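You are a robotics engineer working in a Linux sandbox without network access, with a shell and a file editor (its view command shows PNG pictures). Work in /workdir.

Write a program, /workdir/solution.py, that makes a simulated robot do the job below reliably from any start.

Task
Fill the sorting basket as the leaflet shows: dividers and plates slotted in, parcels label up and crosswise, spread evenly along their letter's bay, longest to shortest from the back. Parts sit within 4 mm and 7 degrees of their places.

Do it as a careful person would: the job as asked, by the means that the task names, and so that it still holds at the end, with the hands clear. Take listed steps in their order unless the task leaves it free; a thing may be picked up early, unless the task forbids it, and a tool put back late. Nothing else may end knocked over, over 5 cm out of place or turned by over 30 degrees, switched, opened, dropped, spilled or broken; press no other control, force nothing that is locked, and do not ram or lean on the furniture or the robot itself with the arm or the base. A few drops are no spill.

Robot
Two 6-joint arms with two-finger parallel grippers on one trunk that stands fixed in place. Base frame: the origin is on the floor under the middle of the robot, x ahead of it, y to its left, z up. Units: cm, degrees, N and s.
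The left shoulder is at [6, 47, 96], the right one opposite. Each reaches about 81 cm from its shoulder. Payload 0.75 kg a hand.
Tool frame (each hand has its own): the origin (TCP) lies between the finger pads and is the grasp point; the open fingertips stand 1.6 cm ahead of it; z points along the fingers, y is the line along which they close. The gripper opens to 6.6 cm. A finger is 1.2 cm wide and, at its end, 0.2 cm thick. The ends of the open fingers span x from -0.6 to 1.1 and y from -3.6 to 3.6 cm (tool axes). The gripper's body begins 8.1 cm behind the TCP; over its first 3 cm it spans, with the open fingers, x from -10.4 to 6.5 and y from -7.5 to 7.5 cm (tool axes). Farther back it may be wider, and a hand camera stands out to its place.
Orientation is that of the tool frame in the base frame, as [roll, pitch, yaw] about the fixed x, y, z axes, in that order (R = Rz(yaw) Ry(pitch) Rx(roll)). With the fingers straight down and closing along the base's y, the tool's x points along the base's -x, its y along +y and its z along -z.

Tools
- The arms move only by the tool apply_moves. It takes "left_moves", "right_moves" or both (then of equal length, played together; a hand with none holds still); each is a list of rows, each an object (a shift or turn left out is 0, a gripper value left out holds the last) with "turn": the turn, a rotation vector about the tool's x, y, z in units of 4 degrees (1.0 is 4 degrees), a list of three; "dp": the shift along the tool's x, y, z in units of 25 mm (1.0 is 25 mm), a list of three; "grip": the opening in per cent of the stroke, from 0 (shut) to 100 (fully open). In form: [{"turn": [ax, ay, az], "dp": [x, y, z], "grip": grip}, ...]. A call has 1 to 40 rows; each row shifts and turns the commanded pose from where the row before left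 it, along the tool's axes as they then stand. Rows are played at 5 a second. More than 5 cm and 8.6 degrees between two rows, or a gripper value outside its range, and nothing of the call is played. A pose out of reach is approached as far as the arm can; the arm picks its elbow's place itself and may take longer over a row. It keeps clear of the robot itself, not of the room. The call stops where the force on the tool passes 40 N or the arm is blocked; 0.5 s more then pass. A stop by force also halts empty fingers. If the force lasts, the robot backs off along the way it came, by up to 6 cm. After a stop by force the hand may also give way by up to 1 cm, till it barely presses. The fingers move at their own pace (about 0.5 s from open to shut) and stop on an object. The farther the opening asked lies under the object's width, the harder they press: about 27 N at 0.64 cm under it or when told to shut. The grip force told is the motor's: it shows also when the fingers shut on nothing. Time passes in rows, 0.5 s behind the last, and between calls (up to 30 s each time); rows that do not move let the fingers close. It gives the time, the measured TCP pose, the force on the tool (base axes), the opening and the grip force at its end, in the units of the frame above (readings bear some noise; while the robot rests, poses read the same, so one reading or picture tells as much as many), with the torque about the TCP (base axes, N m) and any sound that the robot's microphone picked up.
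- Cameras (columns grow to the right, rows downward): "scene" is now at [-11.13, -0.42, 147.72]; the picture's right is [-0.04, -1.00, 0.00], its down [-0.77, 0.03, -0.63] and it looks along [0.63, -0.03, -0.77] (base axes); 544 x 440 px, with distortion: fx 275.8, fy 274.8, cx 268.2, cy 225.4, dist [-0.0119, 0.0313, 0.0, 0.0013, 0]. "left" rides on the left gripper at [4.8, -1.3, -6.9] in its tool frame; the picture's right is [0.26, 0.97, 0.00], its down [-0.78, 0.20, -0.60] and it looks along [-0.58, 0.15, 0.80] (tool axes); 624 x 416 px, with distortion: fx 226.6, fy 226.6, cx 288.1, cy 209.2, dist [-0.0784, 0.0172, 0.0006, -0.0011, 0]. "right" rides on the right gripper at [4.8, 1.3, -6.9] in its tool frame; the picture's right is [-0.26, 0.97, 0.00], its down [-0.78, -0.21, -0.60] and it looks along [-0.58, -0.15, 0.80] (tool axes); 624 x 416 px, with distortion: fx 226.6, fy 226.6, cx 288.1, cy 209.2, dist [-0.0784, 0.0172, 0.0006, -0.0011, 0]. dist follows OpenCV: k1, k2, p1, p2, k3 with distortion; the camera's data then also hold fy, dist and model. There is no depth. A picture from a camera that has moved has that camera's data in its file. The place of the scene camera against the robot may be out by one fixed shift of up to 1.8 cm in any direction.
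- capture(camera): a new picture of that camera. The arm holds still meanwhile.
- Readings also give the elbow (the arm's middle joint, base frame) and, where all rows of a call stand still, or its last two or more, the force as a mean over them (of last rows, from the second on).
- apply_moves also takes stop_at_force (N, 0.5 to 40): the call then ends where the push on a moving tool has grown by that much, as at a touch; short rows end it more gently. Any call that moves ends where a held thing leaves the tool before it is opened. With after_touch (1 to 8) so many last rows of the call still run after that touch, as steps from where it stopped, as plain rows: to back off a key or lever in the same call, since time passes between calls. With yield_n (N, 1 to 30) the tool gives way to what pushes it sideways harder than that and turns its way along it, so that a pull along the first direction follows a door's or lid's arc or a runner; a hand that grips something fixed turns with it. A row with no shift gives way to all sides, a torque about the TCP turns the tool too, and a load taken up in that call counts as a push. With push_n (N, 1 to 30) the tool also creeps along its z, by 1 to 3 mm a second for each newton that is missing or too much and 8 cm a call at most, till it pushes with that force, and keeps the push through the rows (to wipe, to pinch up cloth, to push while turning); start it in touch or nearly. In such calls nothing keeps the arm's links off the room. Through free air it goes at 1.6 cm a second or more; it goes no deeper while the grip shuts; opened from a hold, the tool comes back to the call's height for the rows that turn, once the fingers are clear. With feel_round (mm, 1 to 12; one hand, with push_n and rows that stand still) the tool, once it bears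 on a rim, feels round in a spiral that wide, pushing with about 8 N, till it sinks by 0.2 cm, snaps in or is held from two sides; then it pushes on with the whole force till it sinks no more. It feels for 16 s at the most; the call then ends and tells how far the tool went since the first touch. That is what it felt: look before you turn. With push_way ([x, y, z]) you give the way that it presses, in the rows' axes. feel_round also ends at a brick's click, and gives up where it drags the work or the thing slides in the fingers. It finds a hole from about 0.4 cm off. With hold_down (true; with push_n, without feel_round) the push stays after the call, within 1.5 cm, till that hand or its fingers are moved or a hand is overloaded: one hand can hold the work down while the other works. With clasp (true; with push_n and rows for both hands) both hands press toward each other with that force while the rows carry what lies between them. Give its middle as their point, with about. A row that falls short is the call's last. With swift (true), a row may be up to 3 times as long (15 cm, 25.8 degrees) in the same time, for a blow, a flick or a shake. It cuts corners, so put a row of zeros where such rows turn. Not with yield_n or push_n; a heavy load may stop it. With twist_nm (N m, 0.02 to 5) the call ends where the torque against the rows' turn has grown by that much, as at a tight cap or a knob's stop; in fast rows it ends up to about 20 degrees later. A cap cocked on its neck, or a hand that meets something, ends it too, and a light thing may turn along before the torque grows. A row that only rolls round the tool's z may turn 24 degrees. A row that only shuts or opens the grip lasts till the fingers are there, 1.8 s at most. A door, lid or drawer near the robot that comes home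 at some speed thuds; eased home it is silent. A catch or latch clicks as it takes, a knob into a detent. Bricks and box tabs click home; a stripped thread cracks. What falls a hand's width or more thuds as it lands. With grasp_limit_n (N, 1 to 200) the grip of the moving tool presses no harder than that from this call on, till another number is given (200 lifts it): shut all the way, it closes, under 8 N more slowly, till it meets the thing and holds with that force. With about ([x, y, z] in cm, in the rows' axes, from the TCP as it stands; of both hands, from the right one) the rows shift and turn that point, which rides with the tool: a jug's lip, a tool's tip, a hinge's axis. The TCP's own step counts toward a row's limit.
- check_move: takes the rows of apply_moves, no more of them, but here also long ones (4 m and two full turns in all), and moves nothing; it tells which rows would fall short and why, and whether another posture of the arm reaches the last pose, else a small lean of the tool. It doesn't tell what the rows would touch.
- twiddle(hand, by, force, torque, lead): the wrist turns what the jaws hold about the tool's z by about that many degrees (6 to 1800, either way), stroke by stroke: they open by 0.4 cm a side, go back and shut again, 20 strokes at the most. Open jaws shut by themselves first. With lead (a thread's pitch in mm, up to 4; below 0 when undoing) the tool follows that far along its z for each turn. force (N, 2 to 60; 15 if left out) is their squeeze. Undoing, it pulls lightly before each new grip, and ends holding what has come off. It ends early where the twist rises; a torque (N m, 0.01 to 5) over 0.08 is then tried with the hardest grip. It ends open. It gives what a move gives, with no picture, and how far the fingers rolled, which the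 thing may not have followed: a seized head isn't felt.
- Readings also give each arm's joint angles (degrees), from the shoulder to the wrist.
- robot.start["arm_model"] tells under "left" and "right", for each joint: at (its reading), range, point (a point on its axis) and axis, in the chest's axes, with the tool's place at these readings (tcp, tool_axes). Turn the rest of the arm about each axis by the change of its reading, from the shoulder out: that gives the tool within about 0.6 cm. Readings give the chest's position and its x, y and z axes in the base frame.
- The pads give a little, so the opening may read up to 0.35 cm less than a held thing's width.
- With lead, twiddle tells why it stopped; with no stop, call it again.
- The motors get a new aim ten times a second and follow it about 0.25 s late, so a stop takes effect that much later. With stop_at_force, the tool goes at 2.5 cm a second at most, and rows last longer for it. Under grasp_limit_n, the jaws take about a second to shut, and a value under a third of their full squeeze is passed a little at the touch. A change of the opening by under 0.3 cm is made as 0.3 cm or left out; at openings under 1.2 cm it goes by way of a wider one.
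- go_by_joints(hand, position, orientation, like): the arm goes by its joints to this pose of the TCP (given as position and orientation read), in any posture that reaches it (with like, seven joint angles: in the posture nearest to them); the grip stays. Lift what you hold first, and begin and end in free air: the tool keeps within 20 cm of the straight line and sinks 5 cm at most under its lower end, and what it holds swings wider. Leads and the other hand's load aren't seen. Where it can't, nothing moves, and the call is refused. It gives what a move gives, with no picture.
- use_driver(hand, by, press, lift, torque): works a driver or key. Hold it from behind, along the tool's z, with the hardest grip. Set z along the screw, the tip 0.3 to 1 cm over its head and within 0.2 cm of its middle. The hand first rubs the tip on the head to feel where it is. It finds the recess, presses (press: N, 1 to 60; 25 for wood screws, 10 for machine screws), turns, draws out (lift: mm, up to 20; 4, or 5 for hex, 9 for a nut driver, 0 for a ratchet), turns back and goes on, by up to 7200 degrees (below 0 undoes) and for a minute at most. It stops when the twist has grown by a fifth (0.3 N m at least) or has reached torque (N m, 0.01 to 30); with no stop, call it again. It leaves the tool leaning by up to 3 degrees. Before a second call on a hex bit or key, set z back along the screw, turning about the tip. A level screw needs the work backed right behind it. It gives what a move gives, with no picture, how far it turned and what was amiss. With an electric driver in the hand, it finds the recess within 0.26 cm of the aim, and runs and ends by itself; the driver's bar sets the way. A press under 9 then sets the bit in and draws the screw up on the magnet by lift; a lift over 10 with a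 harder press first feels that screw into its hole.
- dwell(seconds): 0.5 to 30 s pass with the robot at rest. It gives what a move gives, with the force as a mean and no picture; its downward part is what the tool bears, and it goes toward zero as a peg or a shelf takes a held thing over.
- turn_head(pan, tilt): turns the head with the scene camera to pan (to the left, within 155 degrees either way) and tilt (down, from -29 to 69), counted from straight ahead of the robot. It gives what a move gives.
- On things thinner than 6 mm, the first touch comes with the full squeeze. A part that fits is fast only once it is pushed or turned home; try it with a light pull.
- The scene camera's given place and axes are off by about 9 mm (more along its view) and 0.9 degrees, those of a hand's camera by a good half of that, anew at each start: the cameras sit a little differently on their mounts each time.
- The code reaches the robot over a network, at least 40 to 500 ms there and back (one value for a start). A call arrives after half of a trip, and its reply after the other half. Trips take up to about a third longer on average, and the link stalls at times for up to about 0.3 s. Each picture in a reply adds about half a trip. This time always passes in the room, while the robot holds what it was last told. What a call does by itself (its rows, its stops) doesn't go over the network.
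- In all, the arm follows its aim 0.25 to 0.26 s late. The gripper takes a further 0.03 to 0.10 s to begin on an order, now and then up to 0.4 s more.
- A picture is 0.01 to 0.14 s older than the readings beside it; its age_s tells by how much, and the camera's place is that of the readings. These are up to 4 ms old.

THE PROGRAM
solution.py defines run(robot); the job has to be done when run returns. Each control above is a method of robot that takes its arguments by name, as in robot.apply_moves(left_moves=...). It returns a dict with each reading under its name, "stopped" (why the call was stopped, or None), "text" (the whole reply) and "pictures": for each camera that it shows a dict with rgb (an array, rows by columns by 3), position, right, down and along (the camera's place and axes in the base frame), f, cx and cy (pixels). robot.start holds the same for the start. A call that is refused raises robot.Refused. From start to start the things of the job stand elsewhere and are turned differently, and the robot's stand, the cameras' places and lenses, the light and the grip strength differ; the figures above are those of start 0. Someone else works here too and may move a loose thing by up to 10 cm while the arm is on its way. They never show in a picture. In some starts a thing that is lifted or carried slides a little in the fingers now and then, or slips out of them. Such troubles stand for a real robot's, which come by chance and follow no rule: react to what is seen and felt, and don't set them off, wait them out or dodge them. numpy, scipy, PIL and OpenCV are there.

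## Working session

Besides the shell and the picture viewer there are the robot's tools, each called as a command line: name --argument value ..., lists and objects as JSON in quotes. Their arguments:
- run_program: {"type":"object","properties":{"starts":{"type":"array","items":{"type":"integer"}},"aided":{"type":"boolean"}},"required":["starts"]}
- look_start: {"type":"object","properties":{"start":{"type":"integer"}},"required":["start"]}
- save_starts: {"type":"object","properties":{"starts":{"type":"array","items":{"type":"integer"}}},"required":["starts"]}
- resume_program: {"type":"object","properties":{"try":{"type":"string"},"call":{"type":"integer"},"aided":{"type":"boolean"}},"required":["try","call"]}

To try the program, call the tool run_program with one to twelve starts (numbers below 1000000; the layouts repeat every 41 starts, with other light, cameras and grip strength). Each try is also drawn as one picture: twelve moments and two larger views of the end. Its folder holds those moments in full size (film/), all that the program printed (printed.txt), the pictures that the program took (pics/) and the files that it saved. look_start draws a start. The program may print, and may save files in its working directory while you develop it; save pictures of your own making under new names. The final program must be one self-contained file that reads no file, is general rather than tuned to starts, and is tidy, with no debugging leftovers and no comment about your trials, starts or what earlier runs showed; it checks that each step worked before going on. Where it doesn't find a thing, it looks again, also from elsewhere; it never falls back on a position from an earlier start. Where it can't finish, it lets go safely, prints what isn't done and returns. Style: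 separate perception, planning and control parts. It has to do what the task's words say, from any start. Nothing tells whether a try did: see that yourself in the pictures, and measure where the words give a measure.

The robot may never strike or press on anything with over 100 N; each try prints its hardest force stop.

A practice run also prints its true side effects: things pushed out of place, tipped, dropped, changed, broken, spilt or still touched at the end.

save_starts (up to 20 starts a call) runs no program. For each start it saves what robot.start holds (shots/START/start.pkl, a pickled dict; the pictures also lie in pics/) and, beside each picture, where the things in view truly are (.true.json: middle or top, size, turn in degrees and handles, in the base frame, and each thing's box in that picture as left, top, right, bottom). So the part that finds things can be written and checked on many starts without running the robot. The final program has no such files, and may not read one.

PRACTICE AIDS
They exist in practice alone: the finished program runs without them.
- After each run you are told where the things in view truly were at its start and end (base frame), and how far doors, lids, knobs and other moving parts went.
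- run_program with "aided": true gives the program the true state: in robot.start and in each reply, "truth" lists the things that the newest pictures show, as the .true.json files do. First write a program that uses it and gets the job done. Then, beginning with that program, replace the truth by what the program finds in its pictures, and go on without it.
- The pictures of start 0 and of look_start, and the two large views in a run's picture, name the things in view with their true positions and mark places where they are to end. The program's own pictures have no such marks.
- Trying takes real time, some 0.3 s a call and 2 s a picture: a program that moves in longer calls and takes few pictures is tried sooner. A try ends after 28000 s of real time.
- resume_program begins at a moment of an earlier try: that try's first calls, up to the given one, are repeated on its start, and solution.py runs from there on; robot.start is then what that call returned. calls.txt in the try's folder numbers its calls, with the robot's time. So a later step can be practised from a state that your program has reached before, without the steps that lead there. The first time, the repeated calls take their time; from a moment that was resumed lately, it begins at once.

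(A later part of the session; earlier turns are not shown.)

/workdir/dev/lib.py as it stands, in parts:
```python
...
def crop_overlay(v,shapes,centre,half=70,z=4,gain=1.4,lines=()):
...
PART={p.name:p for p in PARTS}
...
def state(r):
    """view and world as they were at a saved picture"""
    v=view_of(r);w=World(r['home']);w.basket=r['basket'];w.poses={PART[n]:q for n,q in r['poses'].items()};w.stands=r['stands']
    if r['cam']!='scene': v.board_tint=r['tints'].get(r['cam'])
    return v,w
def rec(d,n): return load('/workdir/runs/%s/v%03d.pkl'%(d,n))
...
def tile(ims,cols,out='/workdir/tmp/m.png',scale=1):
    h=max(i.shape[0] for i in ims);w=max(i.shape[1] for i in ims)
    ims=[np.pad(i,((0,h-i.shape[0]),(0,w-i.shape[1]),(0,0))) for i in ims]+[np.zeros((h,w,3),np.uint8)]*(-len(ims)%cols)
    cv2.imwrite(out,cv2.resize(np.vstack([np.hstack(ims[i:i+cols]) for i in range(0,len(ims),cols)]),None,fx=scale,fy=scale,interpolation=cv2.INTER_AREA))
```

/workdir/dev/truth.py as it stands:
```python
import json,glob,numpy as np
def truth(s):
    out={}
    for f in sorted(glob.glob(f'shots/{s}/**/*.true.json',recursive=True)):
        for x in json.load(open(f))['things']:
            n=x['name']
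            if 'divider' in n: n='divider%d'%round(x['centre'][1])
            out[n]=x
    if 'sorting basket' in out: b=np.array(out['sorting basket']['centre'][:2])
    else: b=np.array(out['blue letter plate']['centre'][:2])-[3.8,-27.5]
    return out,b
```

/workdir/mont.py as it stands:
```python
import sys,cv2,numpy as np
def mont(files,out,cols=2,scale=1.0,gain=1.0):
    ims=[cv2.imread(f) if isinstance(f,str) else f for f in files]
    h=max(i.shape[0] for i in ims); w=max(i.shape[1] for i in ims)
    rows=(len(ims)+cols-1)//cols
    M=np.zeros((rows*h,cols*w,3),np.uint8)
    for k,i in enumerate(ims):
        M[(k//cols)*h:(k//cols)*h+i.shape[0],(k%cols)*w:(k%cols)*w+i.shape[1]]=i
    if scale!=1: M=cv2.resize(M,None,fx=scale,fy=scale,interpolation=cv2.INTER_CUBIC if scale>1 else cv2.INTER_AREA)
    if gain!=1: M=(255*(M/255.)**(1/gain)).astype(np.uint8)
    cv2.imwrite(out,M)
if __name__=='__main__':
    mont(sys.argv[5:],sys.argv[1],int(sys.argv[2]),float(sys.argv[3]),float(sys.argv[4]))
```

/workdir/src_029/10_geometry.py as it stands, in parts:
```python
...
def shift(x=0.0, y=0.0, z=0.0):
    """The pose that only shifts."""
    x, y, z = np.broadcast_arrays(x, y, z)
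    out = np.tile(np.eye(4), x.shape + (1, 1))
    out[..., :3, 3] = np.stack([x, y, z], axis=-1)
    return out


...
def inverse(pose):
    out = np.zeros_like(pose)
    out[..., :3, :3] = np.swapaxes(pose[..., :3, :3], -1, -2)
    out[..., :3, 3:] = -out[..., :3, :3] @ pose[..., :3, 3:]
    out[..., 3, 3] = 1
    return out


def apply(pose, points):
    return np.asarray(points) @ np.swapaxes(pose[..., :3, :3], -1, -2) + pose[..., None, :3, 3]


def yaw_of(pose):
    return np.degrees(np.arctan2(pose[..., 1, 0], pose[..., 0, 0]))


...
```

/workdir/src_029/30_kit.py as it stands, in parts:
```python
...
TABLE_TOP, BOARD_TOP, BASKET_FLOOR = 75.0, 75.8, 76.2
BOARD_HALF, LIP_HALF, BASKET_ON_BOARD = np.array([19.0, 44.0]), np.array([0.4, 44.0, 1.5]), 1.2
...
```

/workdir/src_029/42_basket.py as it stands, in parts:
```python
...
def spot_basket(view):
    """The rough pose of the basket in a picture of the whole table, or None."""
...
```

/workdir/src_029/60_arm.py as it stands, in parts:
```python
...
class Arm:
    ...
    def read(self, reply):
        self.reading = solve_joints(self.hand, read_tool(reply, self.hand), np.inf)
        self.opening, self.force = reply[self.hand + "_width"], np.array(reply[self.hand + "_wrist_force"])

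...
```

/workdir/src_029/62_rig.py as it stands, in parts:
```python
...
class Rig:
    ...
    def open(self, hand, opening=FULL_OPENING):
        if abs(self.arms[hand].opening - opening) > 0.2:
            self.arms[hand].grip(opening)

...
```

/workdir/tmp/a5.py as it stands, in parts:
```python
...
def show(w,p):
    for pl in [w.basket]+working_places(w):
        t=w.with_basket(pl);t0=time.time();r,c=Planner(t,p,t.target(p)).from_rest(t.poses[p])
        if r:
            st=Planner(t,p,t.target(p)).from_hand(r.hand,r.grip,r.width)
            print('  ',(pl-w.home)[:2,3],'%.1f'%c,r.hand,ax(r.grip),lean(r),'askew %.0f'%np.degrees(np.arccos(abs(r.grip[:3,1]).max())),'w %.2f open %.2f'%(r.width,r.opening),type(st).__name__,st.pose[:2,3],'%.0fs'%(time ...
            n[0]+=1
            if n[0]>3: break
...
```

```bash
cd /workdir && cat src/52_grips.py
```

```text
# ======================================================================================================================
# Planning: grips, handovers and the way of a part to its place
# ======================================================================================================================

LEAST_CLEARANCE = 0.24


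@dataclass
class Grips:
    """Ways to hold a part: the tool's poses in the part's frame, and what each costs."""
    poses: np.ndarray
    widths: np.ndarray
    costs: np.ndarray

    @staticmethod
    def only(pose, width):
        return Grips(pose[None], np.array([width]), np.zeros(1))

    def __getitem__(self, index):
        return Grips(self.poses[index], self.widths[index], self.costs[index])

    def charged(self, costs):
        return Grips(self.poses, self.widths, self.costs + costs)

    def possible(self, most=None):
        """The numbers of the cheapest grips that can be used."""
        return np.argsort(self.costs)[:np.isfinite(self.costs).sum()][:most]


@functools.cache
def grips_of(part):
    """All the grips that hold a part by two opposite faces."""
    length, _, height = part.size
    if part.kind == "parcel":
        along = [x for x in (0, 0.7, -0.7, 1.4, -1.4, 2.1, -2.1) if abs(x) < length / 2 - 0.8]
        levels = [z for z in (0, 0.4, -0.4) if abs(z) < height / 2 - 0.45]
        spots = [(1, (x, 0, z), 0.35 * abs(x) + 0.3 * abs(z)) for x in along for z in levels]
        spots += [(2, (x, 0, 0), 1.0 + 0.35 * abs(x)) for x in along]
        spots += [(0, (0, 0, z), 0.5 + 0.3 * abs(z)) for z in levels if length < FULL_OPENING - 1]
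    elif part.kind == "divider":
        spots = [(1, (x, 0, 1.9), 0.03 * x * x) for x in (0, 2, -2, 4, -4, 6, -6, 8, -8)]
    else:
        spots = [(1, (0, 0, 1.3), 0.0)] + [(1, (x, 0, z), 1.5) for x in (-1.0, 1.0) for z in (1.7, 0.7, 0.0)]
        spots += [(0, (0, 0, z), 1.5) for z in (1.5, 0.3)]
        for y in (-0.55, 0.55):  # the very tips of the fingers take a plate that has fallen
            spots += [(0, (0, y, z), 12.0) for z in (-1.8, -0.9, 0, 0.9, 1.8)] + [(2, (x, y, 0), 14.0) for x in (-1, 1)]
    closing = {0: turn("z", 90), 1: np.eye(4), 2: turn("x", 90)}
    angle, roll = grid(range(0, 360, 10), (0, 180))
    turns = turn("y", angle) @ turn("z", roll) @ shift(*-PAD)
    grips = Grips(np.concatenate([shift(*spot) @ closing[axis] @ turns for axis, spot, _ in spots]),
                  np.repeat([part.size[axis] for axis, _, _ in spots], len(turns)),
                  np.repeat([cost for _, _, cost in spots], len(turns)))
    body = apply(grips.poses, np.vstack(list(BODY_POINTS.values())))
    return grips[box_distance(body, -part.size / 2, part.size / 2).min(axis=1) > 0.8]


def askew_grips(parcel, pose):
    """Grips that are turned about the upright, for a parcel to which no hand can stand square."""
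    grips = grips_of(parcel)
    number, angle = grid(np.nonzero((abs((pose @ grips.poses)[:, 2, 1]) < 0.1) & (grips.costs < 0.7))[0],
                         (12, -12, 24, -24, 36, -36))
    tools, cosine = pose @ grips.poses[number], np.cos(np.radians(angle))
    pads = shift(*apply(tools, [PAD])[:, 0].T)
    poses = inverse(pose) @ pads @ turn("z", angle) @ inverse(pads) @ tools
    widths = np.minimum((grips.widths[number] + 2.0 * np.sqrt(1 - cosine ** 2)) / cosine,
                        abs(poses[:, :3, 1]) @ parcel.size)
    return Grips(poses, widths, grips.costs[number] + 0.3 * abs(angle))[widths < FULL_OPENING - 0.8]


def held_points(part, grip, inset=0.0):
    """Points on the edges of a held part, in the tool frame."""
    return apply(inverse(grip), box_edges(inset - part.size / 2, part.size / 2 - inset, 0.9))


@dataclass
class Reach:
    """How a hand takes a part from a resting pose, or leaves it there."""
    hand: str
    pose: np.ndarray
    grip: np.ndarray
    width: float
    tool: np.ndarray
    opening: float
    lift: float


def way_up(tool, lift, load=None):
    """Tool poses that lead up from a grip and a little toward the robot. Fingers without a load first draw back."""
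    rise = np.linspace(0, lift, 7)[:, None]
    straight = {"parcel": 2.0, "plate": 4.0, "divider": 8.0}[load.kind] if load else 3.0
    back = np.minimum(rise, 0.0 if load else 3.0)
    poses = np.repeat(tool[..., None, :, :], len(rise), axis=-3)
    poses[..., :3, 3] += (rise - back) * [0, 0, 1] - back * poses[..., :3, 2] - (rise - straight).clip(0) * [0.17, 0, 0]
    return poses


class Access:
    """The cheapest way for a hand to use each grip for leaving a part at one resting pose.

    Where the hand has no room to stand square to a parcel, it tips about the parcel's length.
    """

    TIPS, TIP_COST = (0, 7, -7, 13, -13, 19, -19, 25, -25, 30, -30), 0.12
    GAPS = ((1.0, 0.0), (0.45, 0.8))  # between the open fingers and the part, each with its cost
    LEEWAY = 0.0  # how near the parcel itself may come to other things beyond the usual

    def __init__(self, obstacles, hand, part, pose, grips):
        self.obstacles, self.hand, self.part, self.pose, self.grips = obstacles, hand, part, pose, grips
        self.height = abs(pose[2, :3]) @ part.size
        ring = pose[:3, 3] + np.column_stack(grid((-4, 0, 4), (-4, 0, 4), (0,)))
        top = obstacles.at(np.vstack([ring, apply(pose, box_corners(part.size / 2))]))[:, -1].max()
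        self.lift = np.clip(top + 2.0 - (pose[2, 3] - self.height / 2), 6.0, 13.0)
        self.costs = np.full(len(grips.costs), np.inf)
        self.tools, self.openings = pose @ grips.poses, grips.widths.copy()
        usable = (abs(self.tools[:, 2, 1]) < 0.6) & (self.tools[:, 2, 2] < -0.25) & np.isfinite(grips.costs)
        tips = self.TIPS if part.kind == "parcel" else (0,)
        for tip, (gap, gap_cost) in itertools.product(tips, self.GAPS):
            least = self.TIP_COST * abs(tip) + gap_cost
            numbers = np.nonzero(usable & (self.costs > least + 0.3))[0]
            for batch in np.array_split(numbers, len(numbers) // 120 + 1):
                self._improve(batch, tip, gap, least)

    def _tipped(self, index, tip, rise):
        """The tools, raised and then tipped about the part's middle."""
        tools = self.pose @ self.grips.poses[index]
        middle = shift(*self.pose[:3, 3]) @ turn("z", np.degrees(np.arctan2(tools[:, 1, 1], tools[:, 0, 1])))
        return middle @ turn("y", tip) @ shift(z=rise) @ inverse(middle) @ tools

    def _tools(self, index, tip):
        """A tipped parcel is set on its edge. It sinks back between the opening fingers, and so stays in the middle."""
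        sine, cosine = abs(np.sin(np.radians(tip))), np.cos(np.radians(tip))
        rise = (self.grips.widths[index] / 2 - 0.35) * sine - (self.height / 2 - 0.35) * (1 - cosine)
        return self._tipped(index, tip, rise / cosine)

    def _other_ways(self, index, tools, openings):
        """The tool poses, and the points that ride along, of the ways on which the hand holds the part."""
        way = way_up(tools, self.lift, self.part)
        ways = [(way, gripper_points(self.hand, self.grips.widths[index]))]
        if self.part.kind == "parcel":
            ways.append((way[:, 1:], held_points(self.part, self.grips.poses[index], self.LEEWAY)))
        return ways

    def _improve(self, index, tip, gap, least):
        tools, widths = self._tools(index, tip), self.grips.widths[index]
        openings = np.minimum(widths + 2 * gap + self.height * abs(np.sin(np.radians(tip))) / 2, FULL_OPENING)
        empty = way_up(tools, self.lift)
        joints = solve_joints(self.hand, np.concatenate([empty, way_up(tools, self.lift, self.part)], axis=1))
        lean = np.degrees(np.arccos(np.clip(-(self.pose @ self.grips.poses[index])[:, 2, 2], -1, 1)))
        costs = least + 0.02 * lean + joint_cost(joints)
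        good = np.nonzero(costs < self.costs[index])[0]
        good = good[self.obstacles.clearance(apply(tools[good], gripper_points(self.hand, openings[good])))
                    > LEAST_CLEARANCE]
        if not len(good):
            return
        ways = [(empty[good], gripper_points(self.hand, openings[good])),
                *self._other_ways(index[good], tools[good], openings[good])]
        clearance = np.hstack([self.obstacles.clearance(apply(way, points[:, None])) for way, points in ways]).min(1)
        costs[good] += np.where(clearance > LEAST_CLEARANCE, 5.0 * (1.0 - clearance).clip(0) ** 2, np.inf)
        good = good[costs[good] < self.costs[index[good]]]
        self.costs[index[good]], self.tools[index[good]] = costs[good], tools[good]
        self.openings[index[good]] = openings[good]

    def charged(self):
        return self.grips.charged(self.costs)

    def reach(self, number):
        return Reach(self.hand, self.pose, self.grips.poses[number], self.grips.widths[number], self.tools[number],
                     self.openings[number], self.lift)


class PickAccess(Access):
    """The ways for a hand to take a part up. A parcel may lie against other things."""

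    TIPS, TIP_COST, LEEWAY = (0, 7, -7), 0.6, 0.6
    RISE = 0.0  # how far over their grip tipped fingers take hold, if the parcel is high enough

    def _tools(self, index, tip):
        """A parcel stays level between tipped fingers, so both must reach its sides. Else there is no tool pose."""
        tools, widths = self._tipped(index, tip, 0.0), self.grips.widths[index]
        if not tip:
            return tools
        ends = tools @ shift(PAD[0], np.outer((1, -1), widths / 2), FINGERTIP)
        heights = ends[..., 2, 3] - (self.pose[2, 3] - self.height / 2)
        rise = np.minimum(self.height - 0.62 - heights.max(axis=0), self.RISE)
        rise[heights.min(axis=0) + rise < 0.3] = np.nan
        return self._tipped(index, tip, rise / np.cos(np.radians(tip)))


class DragAccess(PickAccess):
    """The ways for a hand to take hold of a parcel, drag it to a target near by, and leave it there."""

    TIPS, TIP_COST, RISE = (0, 7, -7, 10, -10, 13, -13, 16, -16, 19, -19, 25, -25), 0.2, 0.4
    GAPS = Access.GAPS + ((0.15, 3.5),)

    def __init__(self, obstacles, hand, part, pose, target):
        self.drag = blend(pose, target, 1.0, 12.0) @ inverse(pose)
        grips = grips_of(part)
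        super().__init__(obstacles, hand, part, pose, grips[abs(grips.poses[:, 2, 1]) < 0.5])

    def _other_ways(self, index, tools, openings):
        way, widths = self.drag @ tools[:, None], self.grips.widths[index]
        load = held_points(self.part, inverse(self.pose) @ tools, self.LEEWAY)
        return [(way, np.concatenate([gripper_points(self.hand, widths), load], axis=1)),
                (way_up(way[:, -1], self.lift), gripper_points(self.hand, openings))]


def joint_cost(joints):
    """What it costs to go through these postures: more near the ends of the ranges, and infinite beyond them."""
    room = joint_room(joints).min(axis=-1)
    smooth = np.nan_to_num(abs(np.diff(joints, axis=-2)).max(axis=(-1, -2))) < 60
    return np.where((room > 0) & smooth, 1.5 * (1 - room / 14).clip(0) ** 2, np.inf)


@dataclass
class Handover:
    """How the other hand takes a held part over in the air."""
    hand: str  # the hand that takes it
    pose: np.ndarray  # of the part
    grip: np.ndarray
    width: float


HANDOVER_GAP, HANDOVER_BACK = 0.7, 7.0


def hands_apart(giver, given, taken):
    """How far apart two hands stay while one closes in on a part and the other lets go of it."""
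    distance = np.inf
    for hand, mine, theirs in ((giver, given, taken), (other(giver), taken, given)):
        points = gripper_points(other(hand), np.minimum(theirs.widths + HANDOVER_GAP, FULL_OPENING))[:, ::2]
        for back in (0.0, 2.5):
            near = apply(inverse(mine.poses) @ theirs.poses @ shift(z=-back), points)
            widths = mine.widths[:, None]
            distance = np.minimum(distance, gripper_distance(hand, near, widths, widths + 2 * HANDOVER_GAP).min(axis=1))
    return distance


def meeting_pose(obstacles, world, part, giver, given, taken):
    """A pose of the part over the basket at which both hands reach their grips, with its cost."""
    x, y, z, yaw, pitch, roll = grid((-7, 0), (-6, 0, 6), (101, 107), range(0, 360, 30), (-60, -30, 0, 30, 60),
                                     range(0, 360, 30))
    poses = shift(min(world.basket[0, 3], 44) + x, y, z) @ turn("z", yaw) @ turn("y", pitch) @ turn("x", roll)
    tools = {giver: poses @ given, other(giver): poses @ taken}
    ways = {hand: tools[hand][:, None] @ shift(z=[0, -HANDOVER_BACK]) for hand in HANDS}
    joints = {hand: solve_joints(hand, ways[hand]) for hand in HANDS}
    costs = 0.04 * (z - 101) + 0.01 * abs(y) + sum(joint_cost(joints[hand]) for hand in HANDS)
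    for hand in HANDS:
        costs = costs + 0.004 * np.nan_to_num(abs(joints[hand][:, 0, [3, 5]]).sum(axis=1))
        costs[tools[hand][:, 1, 2] * SIDE[hand] > -0.35] = np.inf
    for best in np.argsort(costs)[:min(np.isfinite(costs).sum(), 60)]:
        points = [apply(ways[hand][best], gripper_points(hand, FULL_OPENING)).reshape(-1, 3) for hand in HANDS]
        if obstacles.clearance(np.vstack(points + [apply(poses[best], box_corners(part.size / 2))])) > 2.9:
            return poses[best], costs[best]
    return None, np.inf


@dataclass(order=True)
class Plan:
    cost: float = np.inf
    number: int = 0  # of the grip that it begins with
    step: object = field(default=None, compare=False)  # what to do next with the part in the hand


class Planner:
    """Finds how a part gets to its place: at once, through the other hand, or by way of a rest and a new grip."""

    HANDOVER_COST, REST_COST, ASKEW_COST = 5.0, 6.0, 50.0

    def __init__(self, world, part, target):
        self.world, self.part, self.target = world, part, target
        self.obstacles = Obstacles(world, without=part)
        self.grips = grips_of(part)
        self.arrival = functools.cache(lambda hand: self._access(hand, target, self.grips))

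    def _access(self, hand, pose, grips):
        return Access(self.obstacles, hand, self.part, pose, grips)

    def _picks(self, hand, pose, grips):
        return PickAccess(self.obstacles, hand, self.part, pose, grips)

    def _leave(self, hand, held, pose, extra=0.0):
        access = self._access(hand, pose, held)
        costs = access.charged().costs + extra
        best = np.argmin(costs)
        return Plan(costs[best], best, access.reach(best))

    def _pass(self, hand, held, wanted, extra=0.0):
        """The best handover from one of the held grips to one of the wanted ones."""
        first, second = grid(held.possible(250), wanted.possible(250))
        given, taken = held.poses[first], wanted.poses[second]
        apart = np.linalg.norm(apply(given, [PAD]) - apply(taken, [PAD]), axis=-1)[:, 0]
        crossed = abs((given[:, :3, 1] * taken[:, :3, 1]).sum(axis=1)) < 0.5
        wrists = np.linalg.norm(apply(given, [(0, 0, -10)]) - apply(taken, [(0, 0, -10)]), axis=-1)[:, 0]
        costs = np.where((crossed | (apart > 1.6)) & (wrists > 14), held.costs[first] + wanted.costs[second], np.inf)
        order = np.argsort(costs)[:np.isfinite(costs).sum()][:4000]
        plan, tried = Plan(), 0
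        for batch in np.array_split(order, len(order) // 300 + 1):
            if not len(batch) or costs[batch[0]] + self.HANDOVER_COST + extra + 1.0 > plan.cost:
                break
            room = hands_apart(hand, held[first[batch]], wanted[second[batch]])
            totals = np.where(room > 0.45, costs[batch] + 4.0 * (1.3 - room).clip(0) ** 2, np.inf)
            for k in np.argsort(totals)[:min(np.isfinite(totals).sum(), 3)]:
                total, pair = totals[k] + self.HANDOVER_COST + extra, batch[k]
                if total + 1.0 < plan.cost and tried < 12:
                    tried += 1
                    pose, cost = meeting_pose(self.obstacles, self.world, self.part, hand, given[pair], taken[pair])
                    if total + cost < plan.cost:
                        step = Handover(other(hand), pose, taken[pair], wanted.widths[second[pair]])
                        plan = Plan(total + cost, first[pair], step)
        return plan

    def _rests(self, hands, lie=np.eye(4)):
        """Free places for the part that these hands may well reach, the roomiest and handiest first."""
        world, part = self.world, self.part
        if part.kind != "parcel":
            slots = [world.target(each) for each in PARTS if each.kind == part.kind and each is not part]
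            return list(filter(world.is_vacant, slots))
        half = abs(lie[:3, :3]) @ part.size / 2
        frames = [world.basket @ shift(x, y) for x in (-4, 0, 4) for y in BAY_Y.values()]
        frames += [world.board @ shift(x, y) for x in range(-12, 13, 3) for y in range(-39, 40, 3) if abs(y) > 25]
        poses = (np.array(frames)[:, None] @ flat_pose(0, 0, half[2], np.arange(0, 360, 90))).reshape(-1, 4, 4)
        outline = box_edges(-half - [0.2, 1.5, 0], half + [0.2, 1.5, 0], 0.6)
        points = apply(poses, outline[outline[:, 2] < 0.01 - half[2]])
        room = ((self.obstacles.at(points) < points[..., 2:] + 0.1).all(axis=1) * Obstacles.MARGINS).max(axis=1)
        spans = np.array([np.linalg.norm(poses[:, :3, 3] - SHOULDER[hand], axis=1) for hand in hands])
        costs = (0.004 * (spans - 45) ** 2).sum(axis=0) - 0.5 * room
        usable = (room > 0) & (spans.max(axis=0) < 72) & (np.linalg.norm((poses - self.target)[:, :3, 3], axis=1) > 1)
        return list(poses[usable][np.argsort(costs[usable])] @ lie)

    def _relays(self, putter, most):
        """Rests from which a hand can bring the part straight to its place, each with what that costs."""
        for finisher in HANDS:
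            arrival = self.arrival(finisher).charged()
            grips = arrival[arrival.possible(60)]
            onward = ((pose, self._picks(finisher, pose, grips).charged().costs.min())
                      for pose in (self._rests({putter, finisher})[:80] if len(grips.costs) else ()))
            yield from itertools.islice((relay for relay in onward if np.isfinite(relay[1])), most)

    def _at_once(self, hand, held):
        return self._leave(hand, held, self.target)

    def _by_pass(self, hand, held):
        return self._pass(hand, held, self.arrival(other(hand)).charged())

    def _by_rest(self, hand, held):
        numbers = held.possible(150)
        plan = min((self._leave(hand, held[numbers], pose, self.REST_COST + onward)
                    for pose, onward in self._relays(hand, 16)), default=Plan())
        return Plan(plan.cost, numbers[plan.number], plan.step)

    def _by_pass_and_rest(self, hand, held):
        plan, putter = Plan(), other(hand)
        for pose, onward in self._relays(putter, 6):
            if self.REST_COST + onward + self.HANDOVER_COST + 3.0 < plan.cost:
                wanted = self._access(putter, pose, self.grips).charged()
                plan = min(plan, self._pass(hand, held, wanted, self.REST_COST + onward))
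        return plan

    def _by_rest_and_more(self, hand, held):
        plan = Plan()
        for pose in self._rests({hand})[:4]:
            option = self._leave(hand, held, pose, self.REST_COST)
            if option.cost < plan.cost:
                holds = {each: self._picks(each, pose, self.grips).charged() for each in HANDS}
                plan = min(plan, Plan(option.cost + self._best(holds, 3)[1].cost, option.number, option.step))
        return plan

    def _best(self, holds, depth=5):
        """The best of the hands that can hold the part, with its plan. A longer way is tried only if it may pay."""
        ways = ((0.0, self._at_once), (10.0, self._by_pass), (18.0, self._by_rest), (26.0, self._by_pass_and_rest),
                (60.0, self._by_rest_and_more))
        best_hand, best = None, Plan()
        for (worth_it, way), (hand, held) in itertools.product(ways[:depth], holds.items()):
            if len(held.possible()) and best.cost > worth_it + held.costs.min():
                plan = way(hand, held)
                if plan.cost < best.cost:
                    best_hand, best = hand, plan
        return best_hand, best

    def drag_from(self, pose):
        """How to drag a parcel that lies near its place, or None."""
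        if self.part.kind != "parcel" or pose[2, 2] < 0.99 or not alike(pose, self.target, 3.5, 40.0):
            return None
        accesses = [DragAccess(self.obstacles, hand, self.part, pose, self.target) for hand in HANDS]
        best = min(accesses, key=lambda access: access.charged().costs.min())
        return next(map(best.reach, best.charged().possible(1)), None)

    def _take(self, pose, grips):
        picks = {hand: self._picks(hand, pose, grips) for hand in HANDS}
        hand, plan = self._best({hand: access.charged() for hand, access in picks.items()})
        return hand and picks[hand].reach(plan.number), plan.cost

    def from_rest(self, pose):
        """How to take the part up, and what its whole way costs; that is infinite if there is no way."""
        reach, cost = self._take(pose, self.grips)
        if cost > 30 and self.part.kind != "parcel":
            return min((reach, cost), self._take(pose @ FLIPS[1], self.grips), key=lambda option: option[1])
        return (reach, cost) if reach else self._take(pose, askew_grips(self.part, pose).charged(self.ASKEW_COST))

    def from_hand(self, hand, grip, width):
        """What to do with the part that a hand holds: a Reach, a Handover, or None if there is no way."""
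        return self._best({hand: Grips.only(grip, width)})[1].step

    def set_down(self, hand, grip, width, origin):
        """Any way to be rid of the held part: back to its origin, or to a free place, on any of its faces."""
        lies = [turn("x", angle) for angle in (0, 180, 90, -90)] if self.part.kind == "parcel" else [np.eye(4)]
        origins = [origin] if self.part.kind == "parcel" or origin[2, 2] > 0.99 else []
        for pose in origins + [pose for lie in lies for pose in self._rests({hand}, lie)[:24]]:
            plan = self._leave(hand, Grips.only(grip, width), pose)
            if np.isfinite(plan.cost):
                return plan.step
        raise Trouble(f"no place to set the {self.part.name} down")
```

```bash
cd /workdir && cat tmp/a5.py; cat dev/lib.py | head -80; grep -n -i leaflet src/*.py
```

```text
exec(open('/workdir/dev/t2.py').read().split('def sim')[0])
def show(w,p):
    for pl in [w.basket]+working_places(w):
        t=w.with_basket(pl);t0=time.time();r,c=Planner(t,p,t.target(p)).from_rest(t.poses[p])
        if r:
            st=Planner(t,p,t.target(p)).from_hand(r.hand,r.grip,r.width)
            print('  ',(pl-w.home)[:2,3],'%.1f'%c,r.hand,ax(r.grip),lean(r),'askew %.0f'%np.degrees(np.arccos(abs(r.grip[:3,1]).max())),'w %.2f open %.2f'%(r.width,r.opening),type(st).__name__,st.pose[:2,3],'%.0fs'%(time.time()-t0),flush=True)
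            n[0]+=1
            if n[0]>3: break
for f in sorted(glob.glob('tmp/nw_*.pkl')):
    home,basket,poses,stands,name=load(f);w=World(home);w.basket=basket;w.poses={PART[k]:v for k,v in poses.items()};w.stands=stands
    print(f,w.poses[PART[name]][:2,3]);n=[0];show(w,PART[name])
v,w=state(rec('028_start45',151));print('45');n=[0];show(w,PART['tiny parcel'])
T,b=truth(31);w=true_world(T.values(),b);p=PART['stubby parcel'];print('31',(inverse(w.board)@w.poses[p])[:3,3],yaw_of(w.poses[p]));n=[0];show(w,p)
import glob,pickle,sys,time
sys.path.insert(0,'/workdir');sys.path.insert(0,'/workdir/dev')
exec(compile(''.join(open(f).read() for f in sorted(glob.glob('/workdir/src/*.py'))),'/workdir/tmp/all.py','exec'))
open('/workdir/tmp/all.py','w').write(''.join(open(f).read() for f in sorted(glob.glob('/workdir/src/*.py'))))
np.set_printoptions(precision=2,suppress=True,linewidth=220)
from mont import mont
from truth import truth
def load(f): return pickle.load(open(f,'rb'))
exec(open('/workdir/dev/aid.py').read())
def views_of(d,tag=None):
    out=[]
    for f in sorted(glob.glob(d+'/v*.pkl')):
        r=load(f);r['n']=int(f[-7:-4])
        if tag is None or r['tag'].startswith(tag): out.append(r)
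    return out
def cal_of(r):
    C=Calibration.__new__(Calibration);C.sightings=[];C.baskets=[];C.fingers={}
    C.models={h:ArmModel(h,r['told_mount'][h],e if e.ndim==2 else np.array([e[:6],0*e[:6],0*e[:6],e[6:]])) for h,e in r['errors'].items()}
    return C
def view_of(r,C=None):
    if r['cam']=='scene': return View(r['pic'])
    return (C or cal_of(r)).correct(View(r['pic'],r['cam'],r['opening'][r['cam']]))
def recal(d):
    """new-style calibration for an old run"""
    A=views_of(d);V=[r for r in A if r['tag']=='cal' and r['cam']!='scene'];last=A[len(V)+1];C=cal_of(last);C.new_basket_place(last['home'])
    for r in V:
        s=sight_floor(view_of(r,C),last['home'],1.5)
        if s and s.lead>4: C.sightings.append((s,0))
    B=C._fit()
    for h in 2*HANDS: B=C.add_fingers(h)
    return C,B
def crop_overlay(v,shapes,centre,half=70,z=4,gain=1.4,lines=()):
    c=np.round(v.project(np.array([centre],float))[0]).astype(int)
    M=np.array([[z,0,(half-c[0])*z],[0,z,(half-c[1])*z]],float)
    im=cv2.warpAffine(v.rgb[...,::-1].copy(),M,(2*half*z,2*half*z),flags=cv2.INTER_CUBIC);im=(255*(im/255.)**(1/gain)).astype(np.uint8)
    for pts,col in shapes:
        p=v.project(outline_samples(v,pts,120)[0])@M[:,:2].T+M[:,2];cv2.polylines(im,[np.round(p).astype(np.int32)],True,col,1,cv2.LINE_AA)
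    for pts,col in lines:
        for p in v.project(pts)@M[:,:2].T+M[:,2]: cv2.circle(im,tuple(np.round(p).astype(int)),1,col,-1)
    return im
PART={p.name:p for p in PARTS}
def held_of(r):
    for h in HANDS:
        if r['held'][h]: n,g,w=r['held'][h];return h,PART[n],r['tools'][h]@inverse(g)
def state(r):
    """view and world as they were at a saved picture"""
    v=view_of(r);w=World(r['home']);w.basket=r['basket'];w.poses={PART[n]:q for n,q in r['poses'].items()};w.stands=r['stands']
    if r['cam']!='scene': v.board_tint=r['tints'].get(r['cam'])
    return v,w
def rec(d,n): return load('/workdir/runs/%s/v%03d.pkl'%(d,n))
def overlay(v,w,gain=1.3,extra=()):
    im=(255*(v.rgb[...,::-1]/255.)**(1/gain)).astype(np.uint8).copy()
    for p,q in list(w.poses.items())+list(extra):
        if (apply(inverse(v.pose),apply(q,shape_of(p)))[:,2]>1).all():
            cv2.polylines(im,[np.round(v.project(outline_samples(v,apply(q,shape_of(p)),120)[0])).astype(np.int32)],True,(0,255,255),1,cv2.LINE_AA)
    return im
def tile(ims,cols,out='/workdir/tmp/m.png',scale=1):
    h=max(i.shape[0] for i in ims);w=max(i.shape[1] for i in ims)
    ims=[np.pad(i,((0,h-i.shape[0]),(0,w-i.shape[1]),(0,0))) for i in ims]+[np.zeros((h,w,3),np.uint8)]*(-len(ims)%cols)
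    cv2.imwrite(out,cv2.resize(np.vstack([np.hstack(ims[i:i+cols]) for i in range(0,len(ims),cols)]),None,fx=scale,fy=scale,interpolation=cv2.INTER_AREA))
src/10_geometry.py:1:"""Fill the sorting basket as its leaflet shows.
src/30_kit.py:10:LEAFLET_FOOT, LEAFLET_SIDE, LEAFLET_SLOPE, LEAFLET_TOP = 23.0, 8.0, 1.8, 103.0  # from the middle of the board
src/30_kit.py:52:# What the leaflet shows, in the order of its steps.
src/35_world.py:9:        self.leaflet_side = LEAFLET_SIDE
src/35_world.py:66:        return (x > TABLE_FRONT) & (abs(y) < TABLE_SIDE) & ((x < LEAFLET_FOOT) | (y < self.leaflet_side))
src/35_world.py:69:        """The height of the basket's sides, the leaflet, the robot's own stand and the room's wall, and 0 elsewhere."""
src/35_world.py:72:        leaflet = np.minimum(TABLE_TOP + (x - LEAFLET_FOOT) * LEAFLET_SLOPE, LEAFLET_TOP)
src/35_world.py:74:        return np.max([(side > 0) * (BASKET_FLOOR + side), (x > LEAFLET_FOOT) * (y > self.leaflet_side) * leaflet,
src/44_parts.py:139:def leaflet_side(view, board):
src/44_parts.py:140:    """How far to the left of the board's middle the leaflet begins to hide the wood of the table, less a margin."""
src/44_parts.py:143:    return max(y[np.argmax(abs(warm - np.median(warm[y < 4])) > 0.2)] - 3.0, LEAFLET_SIDE)
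src/63_eyes.py:129:        """Finds the parts on the board on both sides of the basket, and the leaflet behind it."""
src/63_eyes.py:141:        world.leaflet_side = leaflet_side(self.overview(), inverse(self.scene_error) @ world.board)
src/70_job.py:10:    """Does the leaflet's steps in their order, and tries again where something goes wrong."""
src/70_job.py:130:        """Goes through the leaflet's steps, with two tries at each, and again for what is not in place after that."""
src/70_job.py:159:        print(f"Not in place: {undone}." if undone else "The basket is filled as the leaflet shows.")
```

```bash
cd /workdir && cat > tmp/a7.py <<'EOF'
exec(open('/workdir/tmp/a5.py').read().split('for f in sorted')[0])
p=PART['stubby parcel']
for d,n_ in (('029_start72',141),):
    v,w=state(rec(d,n_));print(d,(inverse(w.board)@w.poses[p])[:3,3],yaw_of(w.poses[p]))
    for side in (15,15.5,16,16.5,17,18):
        w.leaflet_side=side;print(side);n=[0];show(w,p)
EOF
python3 tmp/a7.py
cat > tmp/a8.py <<'EOF'
exec(open('/workdir/dev/lib.py').read())
ims=[]
for d in ('029_start72','029_start113'):
    r=rec(d,25);print(r['cam'],r['tag'])
    v,w=state(r);rough=spot_basket(v);board=rough@shift(-BASKET_ON_BOARD,0,BOARD_TOP-BASKET_FLOOR)
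    L=[(apply(board,[(x,y,TABLE_TOP-BOARD_TOP) for x in np.arange(19,40,1.)]),c) for y,c in ((15,(0,0,255)),(17,(0,255,0)),(19,(255,0,0)))]
    ims.append(crop_overlay(v,[],apply(board,[(28,18,4)])[0],half=60,z=5,lines=L))
for n in range(14,25):
    pass
tile(ims,2)
EOF
python3 tmp/a8.py
```

```text
029_start72 [21.72 13.18  0.6 ] -50.24039472287866
15
15.5
16
16.5
   [-5.03 -1.99] 83.7 left y l20/t7 askew 36 w 5.53 open 6.60 Reach [45.91 36.84] 4s
17
   [-5.03 -1.99] 83.7 left y l20/t7 askew 36 w 5.53 open 6.60 Reach [45.91 36.84] 4s
18
   [-5.03 -1.99] 83.7 left y l20/t7 askew 36 w 5.53 open 6.60 Reach [45.91 36.84] 4s
scene survey
scene survey
```

View /workdir/tmp/m.png

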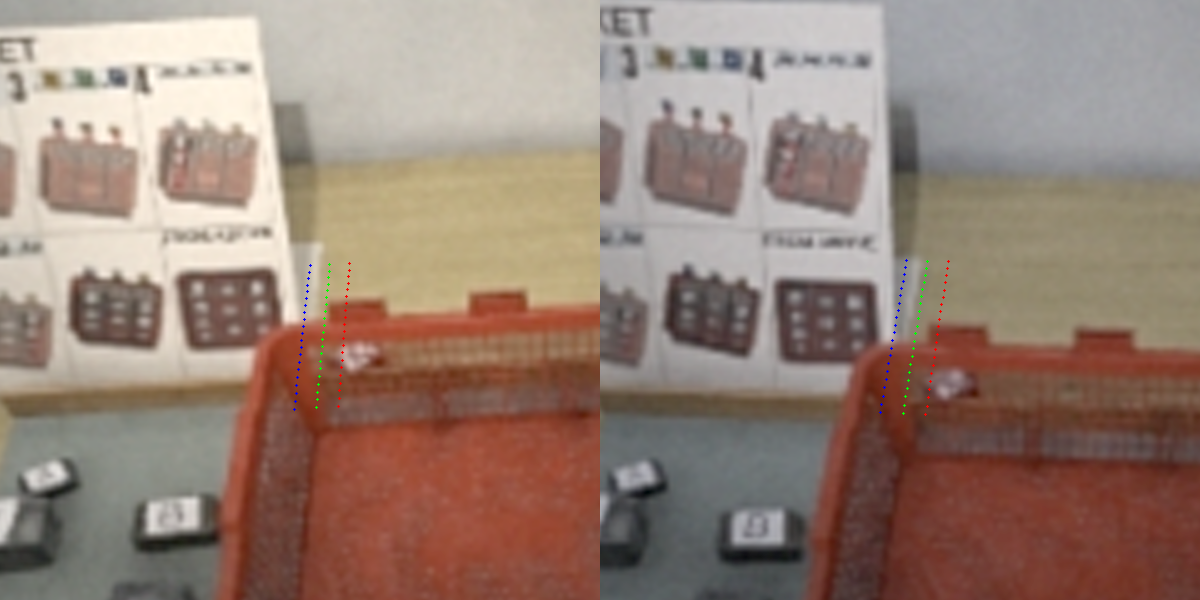

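```bash
cd /workdir && sed -i 's/> 0.2)\] - 3.0, LEAFLET_SIDE)/> 0.2)] - 1.0, LEAFLET_SIDE)/' src/44_parts.py && grep -n "LEAFLET_SIDE)" src/44_parts.py; awk '/^plate B/{f=1} /^plate C/{if(f) exit} f' runs/029_start79/log.txt | cut -c1-220 | head -90
```

```text
143:    return max(y[np.argmax(abs(warm - np.median(warm[y < 4])) > 0.2)] - 1.0, LEAFLET_SIDE)
plate B t=666 real 743 call 299 v75
slide to [-17.03  -3.89] t=666 real 753 call 299 v75
    basket [0.01 0.02 0.07] [-15.04  -2.03] -0.67
    basket [-0.   -0.06  0.  ] [-15.05  -2.09] -0.67
    both [-0.08  0.03  0.07] at [-16.32  -3.33   0.86] lead [[-0.1, -0.3, -0.4], [-0.3, -0.3, 0.1]] [1.43, 1.43]
    both [0.04 0.02 0.06] at [-16.77  -3.95   0.45] lead [[-0.0, -0.2, -0.5], [-0.4, -0.2, 0.1]] [1.43, 1.43]
  RELOCATE t=720 real 799 call 325 v81
 pick right axis x pad [-0.   0.   1.5] lean 60 tip 0 at [ 68.67 -22.05  78.55]
  v83 confirm moved 0.13 0 truth-est [ 0.06 -0.05 -0.05] yaw -1 tilt 0 (est tilt 0)
  DRAW_UP False 6 calls
  v84 RESULT plate B +0 [ 23.76  14.16 -11.26   0.32] truth-est [ 0.13 -0.11 -0.04] yaw -1 tilt 0 (est tilt 0)
  EXC Trouble('the plate B sticks')
  TROUBLE t=766 real 837 call 347 v85 NoneType: None

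  RELOCATE t=770 real 839 call 348 v85
 pick right axis x pad [0.  0.  0.3] lean 50 tip 0 at [ 68.47 -22.06  78.54]
  v87 confirm moved 0.04 0 truth-est [ 0.17 -0.12 -0.04] yaw -1 tilt 0 (est tilt 0)
  DRAW_UP False 6 calls
  v88 RESULT plate B +0 [ 23.75  14.13 -11.26   0.25] truth-est [ 0.18 -0.12 -0.04] yaw -1 tilt 0 (est tilt 0)
  EXC Trouble('the plate B sticks')
  TROUBLE t=810 real 872 call 369 v89 NoneType: None

  RELOCATE t=814 real 874 call 370 v89
 pick right axis x pad [0.  0.  0.3] lean 50 tip 0 at [ 68.43 -22.05  78.54]
  v91 confirm moved 0.01 0 truth-est [ 0.19 -0.12 -0.04] yaw -1 tilt 0 (est tilt 0)
 put right axis x pad [0.   0.05 0.35] lean 50 tip 0 at [54.28  1.67 89.8 ]
  v92 grip unseen truth-est [ 0.25 -0.13  0.04] yaw -0 tilt 0 (est tilt 1)
    basket unseen [-16.81  -3.85] 0.43
  tilt 16
  v93 offer moved 0.11 3 truth-est [ 0.1  -0.16 -0.02] yaw -0 tilt 16 (est tilt 16)
    sinks 1 True [ 0.03 -0.25 -0.29] F [-1.4 -2.7  0.6] w 3.89
    sinks 4 True [-0.06 -0.14 -0.22] F [-3.8 -6.7 -0.1] w 3.89
    sinks 1 True [ 0.11 -0.04  0.28] F [-5.4 -8.8  2.2] w 3.95
  seated [ 0.02  0.11  0.03  0.16 -0.02  0.04] left
    basket unseen [-16.87  -3.81] 0.33
    basket [ 0.16 -0.15  0.06] [-16.71  -3.95] 0.39
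  v96 RESULT plate B +1 [0. 0. 0. 0.] truth-est [ 0.09 -0.04  0.  ] yaw -0 tilt 0 (est tilt 0)
slide to [-13.01  -1.91] t=889 real 958 call 405 v97
    basket [ 0.01  0.02 -0.01] [-16.7   -3.93] 0.38
    basket [ 0.01 -0.05  0.01] [-16.69  -3.98] 0.39
    both [ 0.   -0.   -0.24] at [-14.46  -2.43  -1.51] lead [[0.2, 0.0, 0.2], [0.6, -0.2, -0.6]] [1.34, 1.46]
    both [0.   0.02 0.1 ] at [-13.6   -1.72  -0.07] lead [[0.3, -0.3, 0.2], [0.8, -0.6, -0.7]] [1.34, 1.46]
    both [-0.01  0.02 -0.11] at [-13.15  -1.75   0.52] lead [[0.4, -0.3, 0.0], [0.6, -0.7, -0.8]] [1.34, 1.46]
  RELOCATE t=934 real 1009 call 434 v105
thick parcel t=985 real 1043 call 453 v113
 pick left axis y pad [0. 0. 0.] lean 0 tip 0 at [58.96 43.07 77.8 ]
  v113 confirm moved 0.11 0 truth-est [-0.   -0.01  0.  ] yaw 0 tilt 0 (est tilt 0)
 put left axis y pad [-0.07  0.    0.09] lean 0 tip 13 at [51.39 15.   78.2 ]
  v114 grip moved 0.34 1 truth-est [-0.01  0.08  0.01] yaw 1 tilt 13 (est tilt 13)
  v115 grip moved 0.03 0 truth-est [-0.11  0.11 -0.02] yaw 1 tilt 13 (est tilt 13)
  v116 RESULT thick parcel +0 [-0.1   0.05  0.    1.13] truth-est [ 0.01 -0.04 -0.  ] yaw 0 tilt 0 (est tilt 0)
flat parcel t=1022 real 1073 call 471 v117
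 pick right axis y pad [-1.4  0.  -0.4] lean 0 tip 0 at [ 50.1  -22.34  76.76]
  v117 confirm moved 0.05 1 truth-est [ 0.01 -0.07 -0.06] yaw -179 tilt 180 (est tilt 180)
 pass handover to left at [ 42.75  -6.   107.  ]
  v118 grip unseen truth-est [ 0.06 -0.17 -0.3 ] yaw 179 tilt 64 (est tilt 64)
  v119 offer moved 0.49 180 truth-est [-0.05  0.1   0.09] yaw -1 tilt 64 (est tilt 64)
 pass handover to left at [ 42.75   6.   101.  ]
  v120 grip unseen truth-est [-0.29  0.26 -0.15] yaw 1 tilt 90 (est tilt 90)
  v121 offer moved 0.44 0 truth-est [0.06 0.08 0.04] yaw 1 tilt 90 (est tilt 90)
 pass handover to left at [ 42.75   0.   107.  ]
  v122 grip unseen truth-est [-0.05 -0.02  0.11] yaw 0 tilt 90 (est tilt 90)
  v123 offer moved 0.13 0 truth-est [0.03 0.06 0.04] yaw 0 tilt 90 (est tilt 90)
 put left axis y pad [-0.67  0.    0.43] lean 10 tip 7 at [44.4  14.96 77.15]
  v124 grip moved 0.06 0 truth-est [-0.07  0.08  0.15] yaw 0 tilt 6 (est tilt 7)
  v125 grip moved 0.07 0 truth-est [-0.09  0.08  0.11] yaw -0 tilt 7 (est tilt 7)
  v126 RESULT flat parcel +0 [-0.07 -0.05  0.    0.1 ] truth-est [ 0.01 -0.04 -0.05] yaw -1 tilt 0 (est tilt 0)
tiny parcel t=1118 real 1155 call 512 v127
 pick left axis x pad [0.  0.  0.4] lean 20 tip 0 at [67.93 31.47 76.7 ]
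  v127 confirm moved 0.39 0 truth-est [-2.41 -3.28 -0.  ] yaw -4 tilt 0 (est tilt 0)
  MISS 4.7 0.0
  EXC Trouble('the fingers missed the tiny parcel')
  TROUBLE t=1138 real 1169 call 520 v128 NoneType: None

  RELOCATE t=1142 real 1171 call 522 v128
  SEARCH tiny parcel [67.75 31.13 76.7 ] t=1152 real 1177 call 526 v130
  SEARCHED [  62.43   23.9    76.71   -0.03    0.01 -103.04] truth-est [-0.02 -0.03 -0.01] yaw -1 tilt 0 (est tilt 0) t=1165 real 1186 call 532 v133
 pick left axis y pad [-1.4  0.   0.4] lean 0 tip 7 at [62.43 23.9  76.71]
  v133 confirm moved 0.02 1 truth-est [-0.03 -0.02 -0.  ] yaw -1 tilt 0 (est tilt 0)
 put left axis y pad [-1.51  0.    0.33] lean 0 tip 0 at [61.05 44.48 76.7 ]
  v134 grip moved 0.40 1 truth-est [-0.01 -0.15  0.09] yaw -0 tilt 7 (est tilt 0)
  v135 grip moved 0.01 0 truth-est [-0.01 -0.15  0.2 ] yaw -0 tilt 6 (est tilt 0)
  v136 RESULT tiny parcel +0 [-29.35  27.74  -0.4   -0.12] truth-est [ 0.08 -0.14  0.  ] yaw -0 tilt 0 (est tilt 0)
 pick left axis y pad [0.  0.  0.4] lean 0 tip 0 at [60.87 44.42 76.7 ]
  v137 confirm moved 0.11 0 truth-est [ 0.01 -0.04  0.  ] yaw -0 tilt 0 (est tilt 0)
 put left axis y pad [-0.14  0.    0.36] lean 0 tip 13 at [33.25 14.96 77.1 ]
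  v138 grip moved 0.25 0 truth-est [0.   0.18 0.27] yaw 0 tilt 13 (est tilt 14)
  v139 grip moved 0.10 0 truth-est [-0.01  0.22  0.26] yaw 0 tilt 11 (est tilt 12)
  v140 RESULT tiny parcel +0 [-0.37 -0.11  0.   -0.13] truth-est [ 0.06 -0.07 -0.  ] yaw -0 tilt 0 (est tilt 0)
 drag left axis y pad [0.7 0.  0.4] lean 0 tip 13 at [33.1  15.34 77.1 ]
```

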